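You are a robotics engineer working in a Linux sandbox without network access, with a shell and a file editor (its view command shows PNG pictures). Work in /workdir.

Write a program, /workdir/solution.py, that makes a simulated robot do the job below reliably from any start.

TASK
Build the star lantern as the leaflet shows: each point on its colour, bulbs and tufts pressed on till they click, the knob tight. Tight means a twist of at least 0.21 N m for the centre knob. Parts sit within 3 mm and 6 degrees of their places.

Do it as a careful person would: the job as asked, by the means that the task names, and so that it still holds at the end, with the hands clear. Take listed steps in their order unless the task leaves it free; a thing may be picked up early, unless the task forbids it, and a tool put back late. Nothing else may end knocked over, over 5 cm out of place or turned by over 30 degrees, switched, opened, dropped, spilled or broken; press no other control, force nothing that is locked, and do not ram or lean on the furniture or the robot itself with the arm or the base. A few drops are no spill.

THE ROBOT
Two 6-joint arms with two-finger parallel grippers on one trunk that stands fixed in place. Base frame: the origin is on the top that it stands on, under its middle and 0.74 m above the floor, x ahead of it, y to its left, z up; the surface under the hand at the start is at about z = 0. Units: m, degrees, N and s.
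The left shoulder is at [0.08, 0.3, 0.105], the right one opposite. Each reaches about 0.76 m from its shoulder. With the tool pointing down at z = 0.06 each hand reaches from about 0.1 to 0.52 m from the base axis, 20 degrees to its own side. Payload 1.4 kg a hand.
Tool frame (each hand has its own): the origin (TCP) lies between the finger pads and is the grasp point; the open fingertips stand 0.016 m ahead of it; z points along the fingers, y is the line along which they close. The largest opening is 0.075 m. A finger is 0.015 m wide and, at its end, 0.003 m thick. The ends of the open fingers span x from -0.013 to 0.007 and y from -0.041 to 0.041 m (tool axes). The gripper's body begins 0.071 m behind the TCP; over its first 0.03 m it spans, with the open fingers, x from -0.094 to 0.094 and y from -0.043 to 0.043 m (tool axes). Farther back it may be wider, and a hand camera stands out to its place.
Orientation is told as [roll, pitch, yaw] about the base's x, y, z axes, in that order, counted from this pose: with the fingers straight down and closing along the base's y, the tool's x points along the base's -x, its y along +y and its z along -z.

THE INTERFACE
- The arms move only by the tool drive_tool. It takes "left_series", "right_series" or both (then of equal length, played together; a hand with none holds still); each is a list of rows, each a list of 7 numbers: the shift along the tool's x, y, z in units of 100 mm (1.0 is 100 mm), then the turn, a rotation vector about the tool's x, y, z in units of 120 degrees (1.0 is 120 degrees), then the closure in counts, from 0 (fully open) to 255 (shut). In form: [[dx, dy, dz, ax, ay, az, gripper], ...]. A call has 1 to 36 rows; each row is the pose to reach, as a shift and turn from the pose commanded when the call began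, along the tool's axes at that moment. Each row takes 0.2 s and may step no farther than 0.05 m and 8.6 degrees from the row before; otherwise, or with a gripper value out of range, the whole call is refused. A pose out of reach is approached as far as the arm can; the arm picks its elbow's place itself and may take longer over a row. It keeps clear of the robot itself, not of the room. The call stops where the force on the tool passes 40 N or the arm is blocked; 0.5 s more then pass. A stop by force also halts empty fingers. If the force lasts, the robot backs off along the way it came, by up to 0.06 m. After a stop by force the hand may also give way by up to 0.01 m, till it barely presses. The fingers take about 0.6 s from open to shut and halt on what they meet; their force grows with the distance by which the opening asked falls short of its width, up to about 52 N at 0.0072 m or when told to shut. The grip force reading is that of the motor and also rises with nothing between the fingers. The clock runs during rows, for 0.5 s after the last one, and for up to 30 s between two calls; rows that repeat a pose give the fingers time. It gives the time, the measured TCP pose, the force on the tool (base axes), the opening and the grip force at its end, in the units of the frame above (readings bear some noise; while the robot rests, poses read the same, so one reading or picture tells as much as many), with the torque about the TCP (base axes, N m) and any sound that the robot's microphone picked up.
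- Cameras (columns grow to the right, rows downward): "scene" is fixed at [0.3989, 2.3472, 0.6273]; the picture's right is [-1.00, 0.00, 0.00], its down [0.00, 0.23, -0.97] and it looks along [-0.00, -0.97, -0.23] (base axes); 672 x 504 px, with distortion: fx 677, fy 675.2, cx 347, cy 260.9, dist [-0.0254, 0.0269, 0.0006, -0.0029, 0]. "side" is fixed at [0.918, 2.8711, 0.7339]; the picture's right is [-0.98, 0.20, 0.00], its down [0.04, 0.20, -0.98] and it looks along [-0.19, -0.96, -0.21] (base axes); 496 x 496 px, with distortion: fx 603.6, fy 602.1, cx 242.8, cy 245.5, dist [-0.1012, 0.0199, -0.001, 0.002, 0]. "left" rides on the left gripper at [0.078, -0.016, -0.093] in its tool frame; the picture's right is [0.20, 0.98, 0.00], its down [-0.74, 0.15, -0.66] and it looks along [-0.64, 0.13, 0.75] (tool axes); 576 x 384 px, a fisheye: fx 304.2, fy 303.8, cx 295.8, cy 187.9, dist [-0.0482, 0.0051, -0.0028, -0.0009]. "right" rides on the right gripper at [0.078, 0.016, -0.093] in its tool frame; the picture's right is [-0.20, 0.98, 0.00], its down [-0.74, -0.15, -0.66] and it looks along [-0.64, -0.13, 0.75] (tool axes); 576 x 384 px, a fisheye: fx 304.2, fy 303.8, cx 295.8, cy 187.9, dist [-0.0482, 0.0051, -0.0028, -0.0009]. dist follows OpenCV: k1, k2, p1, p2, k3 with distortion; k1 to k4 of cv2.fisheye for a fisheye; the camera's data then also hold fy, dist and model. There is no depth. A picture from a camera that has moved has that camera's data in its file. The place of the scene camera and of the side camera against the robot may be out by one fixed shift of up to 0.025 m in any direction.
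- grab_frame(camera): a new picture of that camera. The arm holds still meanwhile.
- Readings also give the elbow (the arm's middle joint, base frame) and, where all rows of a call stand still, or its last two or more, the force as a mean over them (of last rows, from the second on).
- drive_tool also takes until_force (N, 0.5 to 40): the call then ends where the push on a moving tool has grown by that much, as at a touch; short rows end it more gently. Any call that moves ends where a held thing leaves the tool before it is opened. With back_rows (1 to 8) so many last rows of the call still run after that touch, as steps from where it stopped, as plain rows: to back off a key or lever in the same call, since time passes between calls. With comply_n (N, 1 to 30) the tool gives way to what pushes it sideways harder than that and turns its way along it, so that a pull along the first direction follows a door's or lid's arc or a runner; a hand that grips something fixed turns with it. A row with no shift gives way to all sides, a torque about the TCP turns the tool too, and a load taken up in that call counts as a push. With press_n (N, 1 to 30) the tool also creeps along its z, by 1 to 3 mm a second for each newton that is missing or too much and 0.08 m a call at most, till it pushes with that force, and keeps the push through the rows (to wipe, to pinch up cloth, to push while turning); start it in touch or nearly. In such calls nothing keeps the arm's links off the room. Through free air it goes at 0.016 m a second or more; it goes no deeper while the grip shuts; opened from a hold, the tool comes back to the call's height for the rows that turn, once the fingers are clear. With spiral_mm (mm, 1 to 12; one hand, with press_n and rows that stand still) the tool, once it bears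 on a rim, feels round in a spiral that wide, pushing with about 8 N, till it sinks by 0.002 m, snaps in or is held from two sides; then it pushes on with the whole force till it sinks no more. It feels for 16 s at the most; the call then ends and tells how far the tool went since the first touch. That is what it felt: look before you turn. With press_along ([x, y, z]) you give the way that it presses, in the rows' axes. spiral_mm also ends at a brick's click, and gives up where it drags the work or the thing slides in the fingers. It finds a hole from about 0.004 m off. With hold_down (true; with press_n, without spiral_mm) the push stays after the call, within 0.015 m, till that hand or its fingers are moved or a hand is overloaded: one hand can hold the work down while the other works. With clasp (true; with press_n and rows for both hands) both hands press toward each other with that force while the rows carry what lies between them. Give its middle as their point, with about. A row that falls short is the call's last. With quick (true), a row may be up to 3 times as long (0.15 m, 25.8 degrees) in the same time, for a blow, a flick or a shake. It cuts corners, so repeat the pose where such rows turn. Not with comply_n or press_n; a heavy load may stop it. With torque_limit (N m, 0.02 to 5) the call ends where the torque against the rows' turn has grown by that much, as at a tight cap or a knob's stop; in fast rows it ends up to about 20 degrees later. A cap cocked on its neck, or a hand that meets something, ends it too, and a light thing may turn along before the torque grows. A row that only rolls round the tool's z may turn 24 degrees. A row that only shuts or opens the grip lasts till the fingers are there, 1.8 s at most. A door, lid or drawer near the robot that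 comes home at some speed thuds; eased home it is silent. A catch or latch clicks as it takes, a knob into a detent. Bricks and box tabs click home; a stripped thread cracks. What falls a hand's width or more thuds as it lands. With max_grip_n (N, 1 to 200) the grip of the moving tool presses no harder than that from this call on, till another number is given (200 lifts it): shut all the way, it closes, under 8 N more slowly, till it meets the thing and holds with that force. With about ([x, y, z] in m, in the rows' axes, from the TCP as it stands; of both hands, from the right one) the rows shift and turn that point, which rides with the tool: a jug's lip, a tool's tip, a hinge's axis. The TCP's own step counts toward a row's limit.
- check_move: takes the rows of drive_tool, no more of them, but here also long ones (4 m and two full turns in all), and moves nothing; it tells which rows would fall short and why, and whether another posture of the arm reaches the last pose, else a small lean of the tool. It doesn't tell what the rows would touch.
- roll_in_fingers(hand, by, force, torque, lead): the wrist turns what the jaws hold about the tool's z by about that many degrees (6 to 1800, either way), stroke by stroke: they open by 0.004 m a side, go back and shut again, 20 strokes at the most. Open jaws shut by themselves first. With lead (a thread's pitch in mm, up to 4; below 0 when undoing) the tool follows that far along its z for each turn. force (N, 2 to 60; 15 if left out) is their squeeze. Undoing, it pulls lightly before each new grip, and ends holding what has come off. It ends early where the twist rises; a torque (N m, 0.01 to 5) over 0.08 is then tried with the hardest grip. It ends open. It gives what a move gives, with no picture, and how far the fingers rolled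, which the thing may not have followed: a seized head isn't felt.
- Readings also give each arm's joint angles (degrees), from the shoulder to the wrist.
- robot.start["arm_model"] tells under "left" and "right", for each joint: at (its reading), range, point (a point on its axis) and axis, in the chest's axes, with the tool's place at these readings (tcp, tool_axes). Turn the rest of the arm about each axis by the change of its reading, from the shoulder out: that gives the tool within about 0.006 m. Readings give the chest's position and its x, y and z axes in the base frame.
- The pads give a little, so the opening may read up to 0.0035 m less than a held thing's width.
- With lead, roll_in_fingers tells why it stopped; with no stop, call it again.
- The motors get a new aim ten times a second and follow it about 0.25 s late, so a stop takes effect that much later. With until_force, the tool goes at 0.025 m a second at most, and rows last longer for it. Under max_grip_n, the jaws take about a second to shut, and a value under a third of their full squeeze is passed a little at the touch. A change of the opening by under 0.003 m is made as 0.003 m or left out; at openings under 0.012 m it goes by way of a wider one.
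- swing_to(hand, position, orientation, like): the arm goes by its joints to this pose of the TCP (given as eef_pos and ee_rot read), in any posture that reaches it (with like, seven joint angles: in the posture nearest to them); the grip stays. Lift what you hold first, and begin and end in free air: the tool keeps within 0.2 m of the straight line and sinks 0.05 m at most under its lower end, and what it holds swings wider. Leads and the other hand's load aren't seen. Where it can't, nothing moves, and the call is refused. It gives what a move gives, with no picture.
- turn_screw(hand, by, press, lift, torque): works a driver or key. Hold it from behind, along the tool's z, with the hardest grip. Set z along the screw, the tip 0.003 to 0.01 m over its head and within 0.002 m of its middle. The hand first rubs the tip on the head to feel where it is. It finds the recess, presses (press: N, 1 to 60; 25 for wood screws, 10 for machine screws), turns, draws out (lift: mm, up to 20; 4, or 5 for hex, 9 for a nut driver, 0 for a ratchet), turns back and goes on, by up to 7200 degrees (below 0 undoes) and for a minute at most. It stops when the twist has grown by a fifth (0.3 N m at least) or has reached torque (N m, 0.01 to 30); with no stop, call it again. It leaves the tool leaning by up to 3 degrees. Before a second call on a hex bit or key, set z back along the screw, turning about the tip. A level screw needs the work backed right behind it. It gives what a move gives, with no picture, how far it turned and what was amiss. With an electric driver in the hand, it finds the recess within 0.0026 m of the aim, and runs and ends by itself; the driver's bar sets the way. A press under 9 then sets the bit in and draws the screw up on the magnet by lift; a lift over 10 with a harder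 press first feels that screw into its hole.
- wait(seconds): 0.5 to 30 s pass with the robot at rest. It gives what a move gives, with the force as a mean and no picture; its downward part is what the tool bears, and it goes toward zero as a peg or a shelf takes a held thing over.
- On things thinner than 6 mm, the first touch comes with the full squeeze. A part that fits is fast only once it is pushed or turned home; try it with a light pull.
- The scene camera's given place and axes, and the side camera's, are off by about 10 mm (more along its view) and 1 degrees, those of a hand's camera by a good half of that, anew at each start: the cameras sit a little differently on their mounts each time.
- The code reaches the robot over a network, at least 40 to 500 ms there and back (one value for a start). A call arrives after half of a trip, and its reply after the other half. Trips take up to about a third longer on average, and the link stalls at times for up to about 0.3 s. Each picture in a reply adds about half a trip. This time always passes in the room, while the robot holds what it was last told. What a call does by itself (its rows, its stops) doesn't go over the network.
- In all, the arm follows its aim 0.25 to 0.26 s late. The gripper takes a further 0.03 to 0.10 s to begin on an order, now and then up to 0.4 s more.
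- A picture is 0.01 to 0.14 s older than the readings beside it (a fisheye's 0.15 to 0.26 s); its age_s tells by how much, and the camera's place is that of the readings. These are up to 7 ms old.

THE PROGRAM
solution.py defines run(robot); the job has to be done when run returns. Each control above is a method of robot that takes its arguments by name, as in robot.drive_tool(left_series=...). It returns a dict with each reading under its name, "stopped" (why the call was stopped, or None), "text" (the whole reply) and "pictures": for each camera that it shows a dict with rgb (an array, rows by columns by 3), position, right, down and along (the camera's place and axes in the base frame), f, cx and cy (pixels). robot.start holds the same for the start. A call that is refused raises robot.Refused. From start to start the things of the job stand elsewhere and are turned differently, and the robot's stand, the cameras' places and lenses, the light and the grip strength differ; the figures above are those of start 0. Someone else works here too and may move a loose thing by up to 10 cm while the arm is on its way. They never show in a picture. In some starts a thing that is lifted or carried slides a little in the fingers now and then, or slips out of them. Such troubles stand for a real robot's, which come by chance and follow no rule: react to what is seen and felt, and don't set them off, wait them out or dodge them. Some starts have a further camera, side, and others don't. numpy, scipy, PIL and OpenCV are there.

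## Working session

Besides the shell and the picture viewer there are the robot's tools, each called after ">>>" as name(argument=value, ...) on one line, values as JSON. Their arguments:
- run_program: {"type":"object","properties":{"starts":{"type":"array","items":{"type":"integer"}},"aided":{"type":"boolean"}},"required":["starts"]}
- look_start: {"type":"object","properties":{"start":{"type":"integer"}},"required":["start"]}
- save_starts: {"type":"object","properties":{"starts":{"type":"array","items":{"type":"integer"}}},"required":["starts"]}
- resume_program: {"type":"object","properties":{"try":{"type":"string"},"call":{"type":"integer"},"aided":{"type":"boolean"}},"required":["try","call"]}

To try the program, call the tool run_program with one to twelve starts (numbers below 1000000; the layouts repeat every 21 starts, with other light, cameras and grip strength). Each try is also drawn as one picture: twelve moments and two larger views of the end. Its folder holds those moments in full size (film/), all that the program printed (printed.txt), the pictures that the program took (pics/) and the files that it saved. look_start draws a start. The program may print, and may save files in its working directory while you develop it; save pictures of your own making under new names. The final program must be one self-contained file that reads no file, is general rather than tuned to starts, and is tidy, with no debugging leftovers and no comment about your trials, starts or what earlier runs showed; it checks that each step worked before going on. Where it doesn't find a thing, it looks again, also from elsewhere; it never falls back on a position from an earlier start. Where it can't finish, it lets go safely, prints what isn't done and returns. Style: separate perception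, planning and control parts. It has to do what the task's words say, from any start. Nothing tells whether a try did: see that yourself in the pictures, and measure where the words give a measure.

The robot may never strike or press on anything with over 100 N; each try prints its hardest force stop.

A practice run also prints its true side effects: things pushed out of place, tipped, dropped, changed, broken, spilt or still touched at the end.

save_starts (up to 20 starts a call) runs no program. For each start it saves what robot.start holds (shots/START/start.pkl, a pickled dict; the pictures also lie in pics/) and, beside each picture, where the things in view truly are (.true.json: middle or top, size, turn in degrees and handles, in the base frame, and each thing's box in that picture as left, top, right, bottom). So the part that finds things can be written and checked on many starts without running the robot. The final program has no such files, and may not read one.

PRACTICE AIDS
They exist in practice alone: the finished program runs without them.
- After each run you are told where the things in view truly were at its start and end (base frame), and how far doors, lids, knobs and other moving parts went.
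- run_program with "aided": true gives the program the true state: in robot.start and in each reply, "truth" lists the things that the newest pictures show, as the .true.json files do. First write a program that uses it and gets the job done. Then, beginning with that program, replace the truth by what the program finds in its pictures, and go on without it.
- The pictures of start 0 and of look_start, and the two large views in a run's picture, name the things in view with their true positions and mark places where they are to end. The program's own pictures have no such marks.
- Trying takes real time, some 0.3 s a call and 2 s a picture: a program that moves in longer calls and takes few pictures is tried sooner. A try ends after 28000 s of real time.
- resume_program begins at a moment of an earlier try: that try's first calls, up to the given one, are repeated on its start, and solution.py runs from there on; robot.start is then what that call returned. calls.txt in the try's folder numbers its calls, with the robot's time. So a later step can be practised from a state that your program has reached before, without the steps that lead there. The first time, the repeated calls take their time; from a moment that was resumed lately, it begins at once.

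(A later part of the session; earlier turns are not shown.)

View /workdir/tmp/a.png

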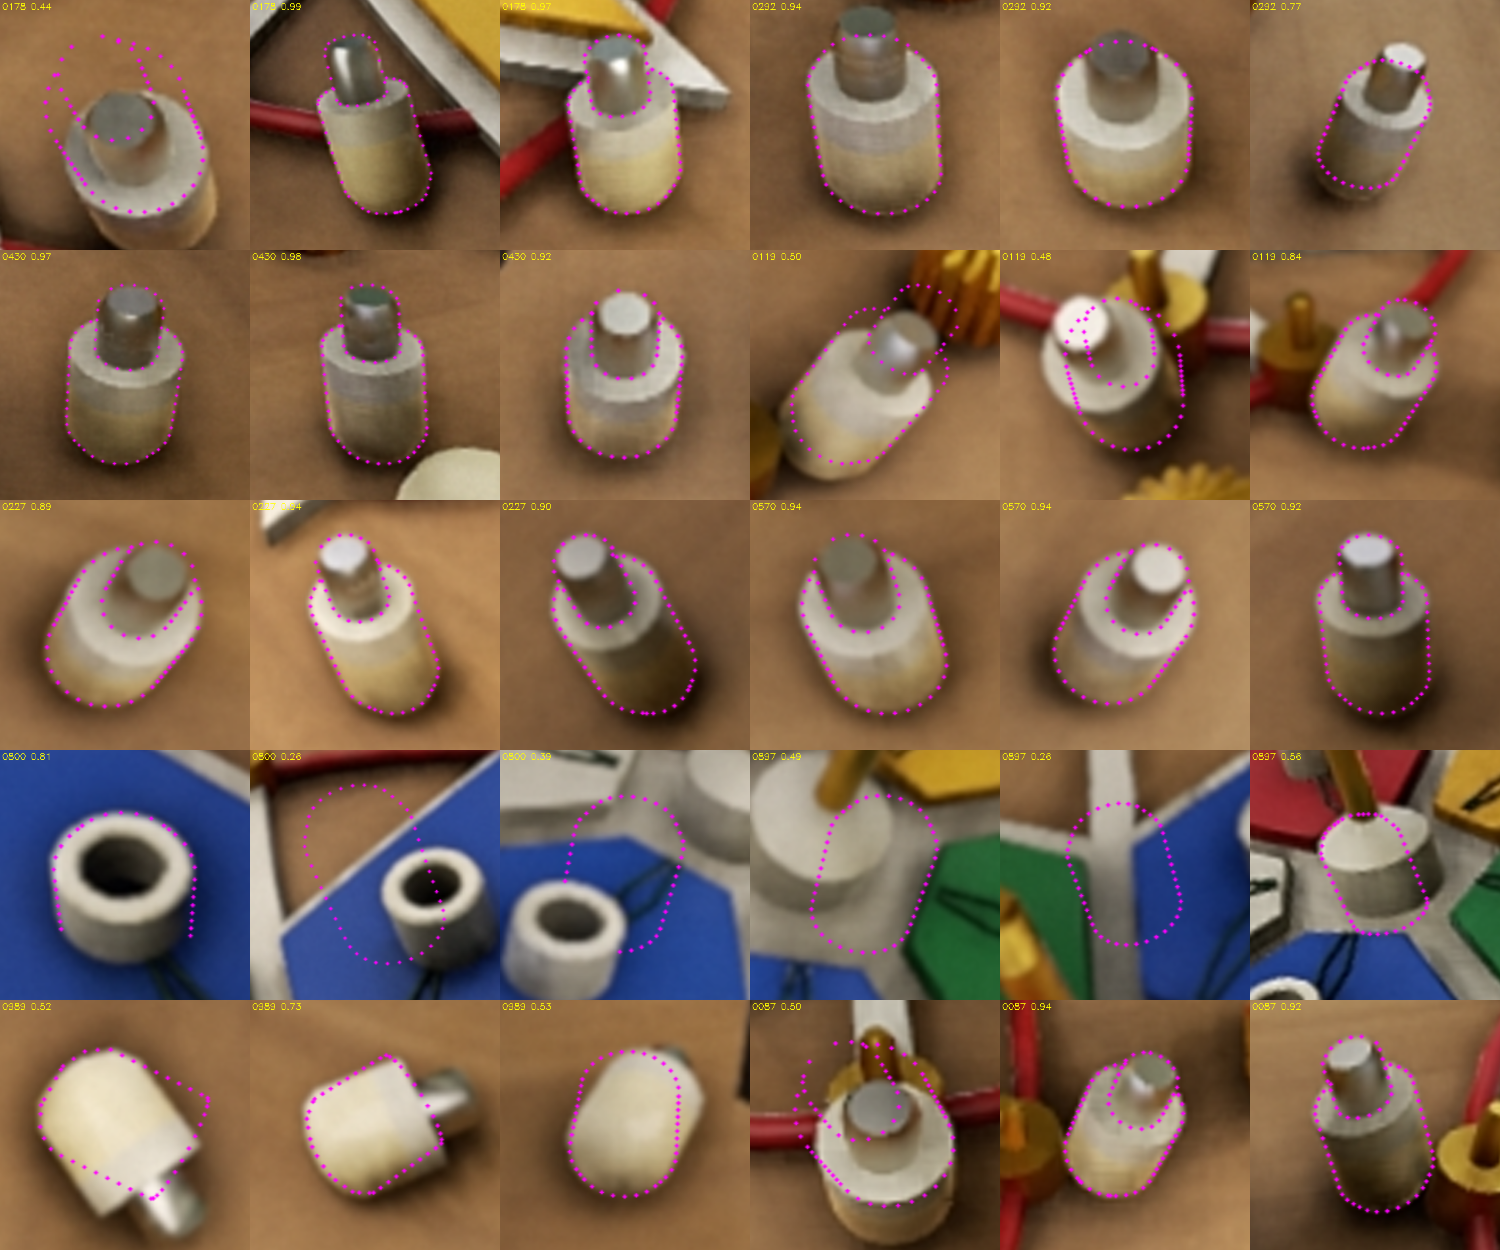

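```bash
cd /workdir && ls && wc -l parts/*
```

```text
build.py
parts
pics
runs
shots
solution.py
src
start0
tmp
   145 parts/10_geometry.py
   281 parts/20_shapes.py
   107 parts/30_vision.py
   422 parts/40_world.py
   247 parts/45_search.py
   162 parts/50_room.py
    58 parts/52_views.py
   208 parts/55_grips.py
    70 parts/57_reach.py
   207 parts/60_control.py
    83 parts/65_rig.py
   158 parts/67_survey.py
   280 parts/68_skills.py
   201 parts/70_task.py
  2629 total
```

```bash
cd /workdir && cat parts/10_geometry.py parts/20_shapes.py
```

```text
import itertools
from contextlib import suppress
from dataclasses import dataclass
from functools import cached_property, partial

import cv2
import numpy as np
from scipy.sparse.csgraph import dijkstra
from scipy.spatial import ConvexHull
from scipy.spatial.transform import Rotation

# =============================================================================
# Geometry and kinematics (metres, radians; poses are 4 x 4 matrices)
# =============================================================================

MM = 1e-3
DEG = np.pi / 180
UP = np.array([0.0, 0.0, 1.0])


def unit(v):
    return v / (np.linalg.norm(v, axis=-1, keepdims=True) + 1e-12)


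def wrap(angle):
    return (angle + np.pi) % (2 * np.pi) - np.pi


def turn(axis, angle):
    """Rotation matrices about the x (0), y (1) or z (2) axis."""
    angle = np.asarray(angle, float)
    i, j = (axis + 1) % 3, (axis + 2) % 3
    rot = np.zeros(angle.shape + (3, 3))
    rot[..., axis, axis] = 1
    rot[..., i, i] = rot[..., j, j] = np.cos(angle)
    rot[..., j, i] = np.sin(angle)
    rot[..., i, j] = -np.sin(angle)
    return rot


def pose(place=(0, 0, 0), rot=np.eye(3)):
    place, rot = np.asarray(place, float), np.asarray(rot, float)
    out = np.zeros(np.broadcast_shapes(place.shape[:-1], rot.shape[:-2]) + (4, 4))
    out[..., :3, :3], out[..., :3, 3], out[..., 3, 3] = rot, place, 1
    return out


def flat_pose(x, y, yaw=0.0, z=0.0):
    return pose(np.stack(np.broadcast_arrays(x, y, z), -1), turn(2, yaw))


def inverse(a):
    rot = np.swapaxes(a[..., :3, :3], -1, -2)
    return pose(-(rot @ a[..., :3, 3:])[..., 0], rot)


def apply(a, points):
    """Points (n x 3) carried by one pose or by a stack of poses."""
    return points @ np.swapaxes(a[..., :3, :3], -1, -2) + a[..., None, :3, 3]


def shifted(a, shift):
    return pose(a[..., :3, 3] + shift, a[..., :3, :3])


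def nudged(a, twist):
    """A pose shifted and turned about its own origin, along its parent's axes."""
    return pose(a[:3, 3] + twist[:3], Rotation.from_rotvec(twist[3:]).as_matrix() @ a[:3, :3])


def difference(a, b):
    """The twist that nudges pose b into pose a."""
    return np.r_[a[:3, 3] - b[:3, 3], Rotation.from_matrix(a[:3, :3] @ b[:3, :3].T).as_rotvec()]


def yaw_of(a):
    return np.arctan2(a[..., 1, 0], a[..., 0, 0])


def bearing(v):
    return np.arctan2(v[..., 1], v[..., 0])


def lean_of(a):
    return np.arccos(np.clip(a[2, 2], -1, 1))


DOWN = np.diag([-1.0, 1.0, -1.0])


def tool_turn(heading, pitch, roll=0.0):
    """Tool axes for fingers that lean from straight down by pitch toward heading."""
    return turn(2, heading) @ turn(1, -np.asarray(pitch)) @ turn(2, roll) @ DOWN


class Chain:
    """Kinematics of one arm. Joint values count in the sense of the link axes."""

    LIFT, UPPER, FORE = np.array([0.02, 0, 0]), np.array([0, 0, 0.264]), np.array([-0.06, 0, 0.245])
    WRIST, TOOL = np.array([0, 0, 0.074]), np.array([0.044, 0, 0.1663])
    AXES, RESERVE = (2, 1, 1, 1, 0, 2), np.array([1, 1, 1, 3.5, 1, 1]) * DEG

    def __init__(self, side):
        self.side = side
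        self.base = np.array([0.06, 0.3 * side, 0.105])
        self.sense = np.array([-side, 1, 1, 1, -side, -side])
        ends = np.array([[-148, -88, 2, -88, -88, -118], [173, 118, 175, 88, 88, 118]]) * DEG * self.sense
        self.low, self.high = ends.min(0), ends.max(0)

    def links(self, q):
        """Places of shoulder, elbow, two wrist joints and tool; axes of the six links."""
        rots = list(itertools.accumulate((turn(a, q[..., i]) for i, a in enumerate(self.AXES)), np.matmul))
        steps = [rots[0] @ self.LIFT, rots[1] @ self.UPPER, rots[2] @ self.FORE, rots[3] @ self.WRIST, rots[5] @ self.TOOL]
        return self.base + np.cumsum(steps, axis=0), rots

    def tool(self, q):
        places, rots = self.links(q)
        return pose(places[-1], rots[-1])

    def jacobian(self, q, point=None):
        """Twist of a point that rides with the tool, per unit of each joint."""
        places, rots = self.links(q)
        axes = np.array([rot[:, a] for rot, a in zip(rots, self.AXES)])
        pivots = np.vstack([self.base, places[:4], places[3]])
        return np.vstack([np.cross(axes, (places[4] if point is None else point) - pivots).T, axes.T])

    def solve(self, tool, offset=0.0):
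        """Joint values for tool poses, and the angle left to the nearest limit of motors that read less by offset."""
        rot = tool[..., :3, :3]
        wrist = tool[..., :3, 3] - rot @ self.TOOL - self.base
        q1 = bearing(wrist)
        rest = turn(2, -q1) @ rot
        total = np.arctan2(rest[..., 0, 2], rest[..., 2, 2]) % (2 * np.pi)
        r = np.hypot(wrist[..., 0], wrist[..., 1]) - self.LIFT[0] - self.WRIST[2] * np.sin(total)
        z = wrist[..., 2] - self.WRIST[2] * np.cos(total)
        a, b = self.UPPER[2], np.linalg.norm(self.FORE)
        bend = np.arccos(np.clip((r * r + z * z - a * a - b * b) / (2 * a * b), -1, 1))
        q2 = np.arctan2(r, z) - np.arctan2(b * np.sin(bend), a + b * np.cos(bend))
        q3 = bend + np.arctan2(-self.FORE[0], self.FORE[2])
        q5 = -np.arcsin(np.clip(rest[..., 1, 2], -1, 1))
        q = np.stack([q1, q2, q3, wrap(total - q2 - q3), q5, np.arctan2(rest[..., 1, 0], rest[..., 1, 1])], -1)
        return q, np.minimum((np.minimum(q - offset - self.low, self.high - q + offset) - self.RESERVE).min(-1), bend / 3 - DEG)


CHAINS = {"left": Chain(1), "right": Chain(-1)}


# =============================================================================
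# Models of the parts and of the hand
# =============================================================================

COLOURS = ("wood", "white", "red", "yellow", "green", "blue", "dark")
ARM_COLOURS = ("red", "white", "blue", "green", "yellow")


def circle(radius, z=0.0, count=24, centre=(0, 0)):
    a = np.arange(count) * 2 * np.pi / count
    return np.c_[centre[0] + radius * np.cos(a), centre[1] + radius * np.sin(a), np.full(count, z)]


def lathe(profile, centre=(0, 0), count=24):
    """Points of a turned body; profile and centre are given in millimetres."""
    return np.vstack([circle(r, z, count, centre) for r, z in profile]) * MM


def level(outline, z):
    return np.c_[outline, np.full(len(outline), z)] * MM


def prism(outline, low, high):
    return np.vstack([level(outline, low), level(outline, high)])


def along(corners, spacing, closed=True):
    """Evenly spaced points on a polyline, and its direction at each."""
    corners = np.vstack([corners, corners[:1]]) if closed else np.asarray(corners)
    steps = np.diff(corners, axis=0)
    ends = np.r_[0, np.cumsum(np.linalg.norm(steps, axis=1))]
    count = max(int(ends[-1] / spacing), 1)
    at = (np.arange(count) + 0.5) * ends[-1] / count
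    i = np.searchsorted(ends, at) - 1
    return corners[i] + unit(steps[i]) * (at - ends[i])[:, None], unit(steps[i])


def half_spaces(cloud):
    """The faces of a convex cloud as rows (normal, offset), negative inside."""
    return np.unique(ConvexHull(cloud).equations.round(6), axis=0)


def outline(cloud, eye):
    """The corners of a convex cloud's silhouette, anticlockwise as the eye sees it."""
    rays = cloud - eye
    ahead = unit(rays.mean(0))
    across = unit(np.cross(ahead, np.roll(ahead, 1) * [1, -1, 1] + 0.01))
    flat = rays @ np.c_[across, np.cross(across, ahead)] / (rays @ ahead)[:, None]
    return cloud[cv2.convexHull((flat * 1000).astype(np.float32), returnPoints=False)[:, 0]]


def footprint(cloud, spacing):
    """Points round a convex cloud's outline on the table."""
    return along(outline(cloud * [1, 1, 0], UP), spacing)[0]


def cover_of(cloud):
    """Points spread over the patch of the table that lies under a convex cloud."""
    rim = footprint(cloud, 12 * MM)
    return np.vstack([rim, (rim[::2] + rim.mean(0)) / 2])


class Shape:
    """What a thing looks like and what room it takes, in its own axes.

    crispness is the share of its edges that a picture has to bear out;
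    rests are the poses in which it may lie over the origin once it has fallen over;
    underside is a shape whose edges count only in a view from below or from the side.
    """

    def __init__(self, spacing, round_about_z=False, crispness=0.55):
        self.spacing, self.round, self.crispness = spacing * MM, round_about_z, crispness
        self.bodies, self.faces, self.rounds, self.lines, self.spots, self.halo, self.rests = ([] for _ in range(7))
        self.underside = None

    def solid(self, cloud):
        self.bodies.append(cloud)
        self.faces.append(half_spaces(cloud))

    def turned(self, profile, colour, centre=(0, 0), rims=()):
        """Adds a convex turned body that is seen by its silhouette and its rims."""
        self.solid(lathe(profile, centre, 8))
        self.rounds.append((lathe(profile, centre, 32), colour))
        for rim in rims:
            self.line(lathe([rim], centre, 32), spacing=3 * MM)

    def line(self, corners, colour=None, closed=True, spacing=None):
        """Adds an edge; with a colour, that colour lies on its left."""
        self.lines.append((*along(corners, spacing or self.spacing, closed), colour))

    def paint(self, points, colour):
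        self.spots.append((np.asarray(points), colour))

    def surround(self, points):
        """Adds places that show bare wood while the thing stands by itself."""
        self.halo.append((points, "wood"))

    def topple(self, tilt, side=0.0):
        """Adds a rest in which the shape is tilted toward the side with that bearing."""
        rot = turn(1, tilt) @ turn(2, -side)
        low, high = np.percentile(np.vstack(self.bodies) @ rot.T, (0, 100), axis=0)
        self.rests.append(pose(-np.r_[(low + high)[:2] / 2, low[2]], rot))

    @cached_property
    def corners(self):
        return np.vstack(self.bodies)

    @cached_property
    def radius(self):
        return np.hypot(*self.corners.T[:2]).max()

    @cached_property
    def extent(self):
        return np.linalg.norm(self.corners, axis=1).max()

    @cached_property
    def height(self):
        return self.corners[:, 2].max()

    def edges(self, eye):
        """Points, directions and inner colours of all edges, as seen from eye."""
        pieces = [self] + [self.underside] * bool(self.underside and unit(eye)[2] < 0.2)
        found = [line for piece in pieces for line in piece.lines]
        found += [(*along(outline(cloud, eye), min(self.spacing, 3 * MM)), c) for piece in pieces for cloud, c in piece.rounds]
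        inner = [np.full(len(p), COLOURS.index(c) if c else -1) for p, _, c in found]
        return np.vstack([f[0] for f in found]), np.vstack([f[1] for f in found]), np.concatenate(inner)


def spun(points, angle):
    return np.asarray(points, float) @ turn(2, angle)[:2, :2].T


SOCKET_AT, STUD_AT = 66.0, 135.0
PLATE = [(137.2, 0), (57.4, 34.6), (26.4, 12.1), (26.4, -12.1), (57.4, -34.6)]


def frame_shape():
    """The star frame: origin under its post, x toward the red plate."""
    shape = Shape(6, crispness=0.62)
    for k, colour in enumerate(ARM_COLOURS):
        a = k * 72 * DEG
        plate, ray = spun(PLATE, a), spun([(60, -43.6), (157.1, 0), (60, 43.6), (0, 0)], a)
        shape.solid(prism(ray, 0, 6))
        shape.solid(prism(plate, 6, 12))
        shape.line(level(plate, 12), colour)
        shape.line(level(plate, 6))
        shape.line(level(ray[:3], 6), "white", closed=False)
        shape.line(level(ray[:3], 0), closed=False)
        shape.paint(level(spun([(38, 0), (55, 22), (55, -22), (80, 15), (80, -15), (95, 0), (115, 0)], a), 12), colour)
        socket, stud = spun((SOCKET_AT, 0), a), spun((STUD_AT, 0), a + 36 * DEG)
        shape.turned([(8.8, 12), (8.8, 24)], None, socket, rims=[(5.25, 24)])
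        shape.turned([(9, 0), (9, 11.5)], None, stud)
        shape.turned([(2.5, 11.5), (2.5, 22)], None, stud)
        spoke = spun([(80, -5), (124, -5), (124, 5), (80, 5)], a + 36 * DEG)
        shape.line(level(spoke[:2], 5), "white", closed=False)
        shape.line(level(spoke[2:], 5), "white", closed=False)
        shape.paint(level(spun([(70, 0), (90, 0), (110, 0)], a + 36 * DEG), 5), "white")
        shape.surround(level(spun([(112, -22), (112, 22)], a + 36 * DEG), 0))
    shape.turned([(14, 6), (14, 20)], None)
    shape.turned([(3.75, 20), (3.75, 78)], None)
    return shape


def around(angle, radius, height):
    """A place on the frame, facing outward."""
    return pose(rot=turn(2, angle * DEG)) @ pose(np.array([radius, 0, height]) * MM)


SEATS = {"bulb": [around(72 * k, SOCKET_AT, 14) for k in range(5)],
         "tuft": [around(72 * k + 36, STUD_AT, 11.5) for k in range(5)],
         "rosette": [around(0, 0, 53.8)], "knob": [around(0, 0, 70.8)],
         **{f"{colour} point": [around(72 * k, SOCKET_AT, 6)] for k, colour in enumerate(ARM_COLOURS)}}
PRESSED, RESTING = ("bulb", "tuft"), ("point", "rosette")
POINT = [(80.8, 0), (-10.0, 39.1), (-44.0, 14.5), (-44.0, -14.5), (-10.0, -39.1)]
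POINT_TOP = 47.8


def point_shape(colour):
    """A star point: origin under its grip, x toward its tip."""
    shape = Shape(4, crispness=0.68)
    shape.solid(prism(POINT, 0, POINT_TOP))
    shape.rounds.append((prism(POINT, 0, POINT_TOP), colour))
    shape.line(level(POINT, POINT_TOP))
    shape.turned([(7.85, POINT_TOP), (7.85, 58.6), (5.2, 63.4)], None)
    shape.paint(along(level(np.array(POINT) * 0.75, POINT_TOP), 12 * MM)[0], colour)
    shape.paint(along(level(POINT, POINT_TOP * 0.25), 20 * MM)[0], colour)
    shape.paint(along(level(np.array(POINT) * 0.5, 0), 14 * MM)[0], "dark")
    for side in np.roll(POINT, -1, axis=0) - POINT:
        shape.topple(90 * DEG, bearing(side) - 90 * DEG)
    return shape


def bulb_shape():
    """A bulb: origin at the end of its stem."""
    shape = Shape(2, True)
    shape.turned([(8.9, 10), (9, 27.4), (7.2, 30.6), (3.5, 32.6)], "white")
    shape.solid(lathe([(5, 0), (5, 10)], count=8))
    shape.paint(lathe([(9, 18), (9, 25), (5, 31.5)], count=6), "white")
    shape.underside = Shape(2)
    shape.underside.turned([(4.2, 0), (5, 1), (5, 10)], None)
    for tilt in (90, 157, 180):
        shape.topple(tilt * DEG)
    return shape


def tuft_shape():
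    shape = Shape(2.5, True)
    shape.turned([(12.5, 0.85), (14, 18.7), (11.1, 25.8), (2, 29.8)], "yellow", rims=[(3, 0.85)])
    shape.paint(lathe([(7, 0.85), (13, 6), (13.7, 14), (11.5, 24), (5, 27.7)], count=6), "yellow")
    shape.paint(lathe([(1, 0.85)], count=4), "dark")
    shape.topple(90 * DEG)
    shape.topple(180 * DEG)
    return shape


def knob_shape():
    shape = Shape(2.5, True)
    shape.turned([(14.9, 0), (14.9, 8)], "yellow")
    shape.turned([(14.9, 8), (14.9, 15), (7.9, 21.5)], "red")
    shape.paint(lathe([(12, 17.7), (5, 21.5)], count=8), "red")
    shape.paint(lathe([(14.9, 4), (10, 0)], count=8), "yellow")
    shape.topple(90 * DEG)
    shape.topple(180 * DEG)
    return shape


def rosette_shape():
    shape = Shape(3, True)
    shape.solid(lathe([(44, 0), (44, 5.5)], count=12))
    shape.line(lathe([(26.8, 5.5)], count=48), "red")
    shape.turned([(13.85, 5.5), (13.85, 17)], "yellow", rims=[(4.35, 17)])
    shape.paint(lathe([(34, 5.5)], count=12), "white")
    shape.paint(lathe([(21, 5.5)], count=12), "red")
    shape.paint(lathe([(9, 17)], count=4), "yellow")
    return shape


def leaflet_shape():
    """The leaflet with the wall behind it: origin in the middle of its front edge, x toward the wall."""
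    shape = Shape(8)
    shape.solid(np.array([(x, y, z) for x, z in ((0, 0), (96, 265), (193, 0)) for y in (-210, 210)]) * MM)
    shape.solid(np.array(list(itertools.product((205, 300), (-1500, 1500), (0, 900)))) * MM)
    shape.line(np.array([(96, 210, 265), (0, 210, 0), (0, -210, 0), (96, -210, 265)]) * MM, "white", closed=False)
    shape.paint(along(np.array([(40, 200, 110), (4, 200, 11), (4, -200, 11), (40, -200, 110)]) * MM, 20 * MM, False)[0], "white")
    shape.surround(along(level([(20, 230), (-18, 230), (-18, -230), (20, -230)], 0), 20 * MM, False)[0])
    return shape


def block_shape():
    shape = Shape(4)
    shape.solid(prism(list(itertools.product((-105, 105), (-17, 17))), 0, 16))
    return shape


# One finger as (x, distance outward from its pad, z) in the tool's axes.
FINGER = {"tip": (8.7, -0.35, 13.8), "nail": (6.6, 3.2, 13.0), "waist": (6.7, 7.55, -12.2), "heel": (6.7, 24.4, -52.4),
          "tip_back": (-7.0, -0.3, 13.5), "root_back": (-53.6, 2.4, -39.5), "root": (5.9, 3.1, -53.4)}
FINGER_SOLIDS = (
    [(8.7, -0.3, 13.8), (-7, -0.3, 13.5), (6.6, 3.2, 13), (-7, 3.2, 13), (7, 7.6, -12), (7.6, 1, -12), (-29.5, 1, -12), (-29.5, 6, -12)],
    [(7, 7.6, -12), (7.6, 1, -12), (-29.5, 1, -12), (-29.5, 6, -12), (7, 25, -53), (6, 3, -53), (-66, 3, -53), (-66, 25, -53)],
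    list(itertools.product((8, -92), (3, 25), (-53, -72))),
)
PALM = np.array(list(itertools.product((10, -94), (-45, 45), (-59, -100)))) * MM


def hand_shape(opening, camera_y=0.0):
    """The fingers at an opening, with the edges that the hand's own camera sees."""
    shape = Shape(3)
    for side in (-1, 1):
        def place(points):
            return (np.array(points) * MM + [0, opening / 2, 0]) * [1, side, 1]
        for cloud in FINGER_SOLIDS:
            shape.solid(place(cloud))
        gap = opening / 2 - side * camera_y
        inner = ["root_back", "tip_back"] if gap > 0.012 else ["root"] if gap < -0.006 else []
        corners = place([FINGER[name] for name in inner + ["tip", "nail", "waist", "heel"]])
        shape.line(corners[::-side], "dark", closed=False)
    shape.solid(PALM)
    return shape
```

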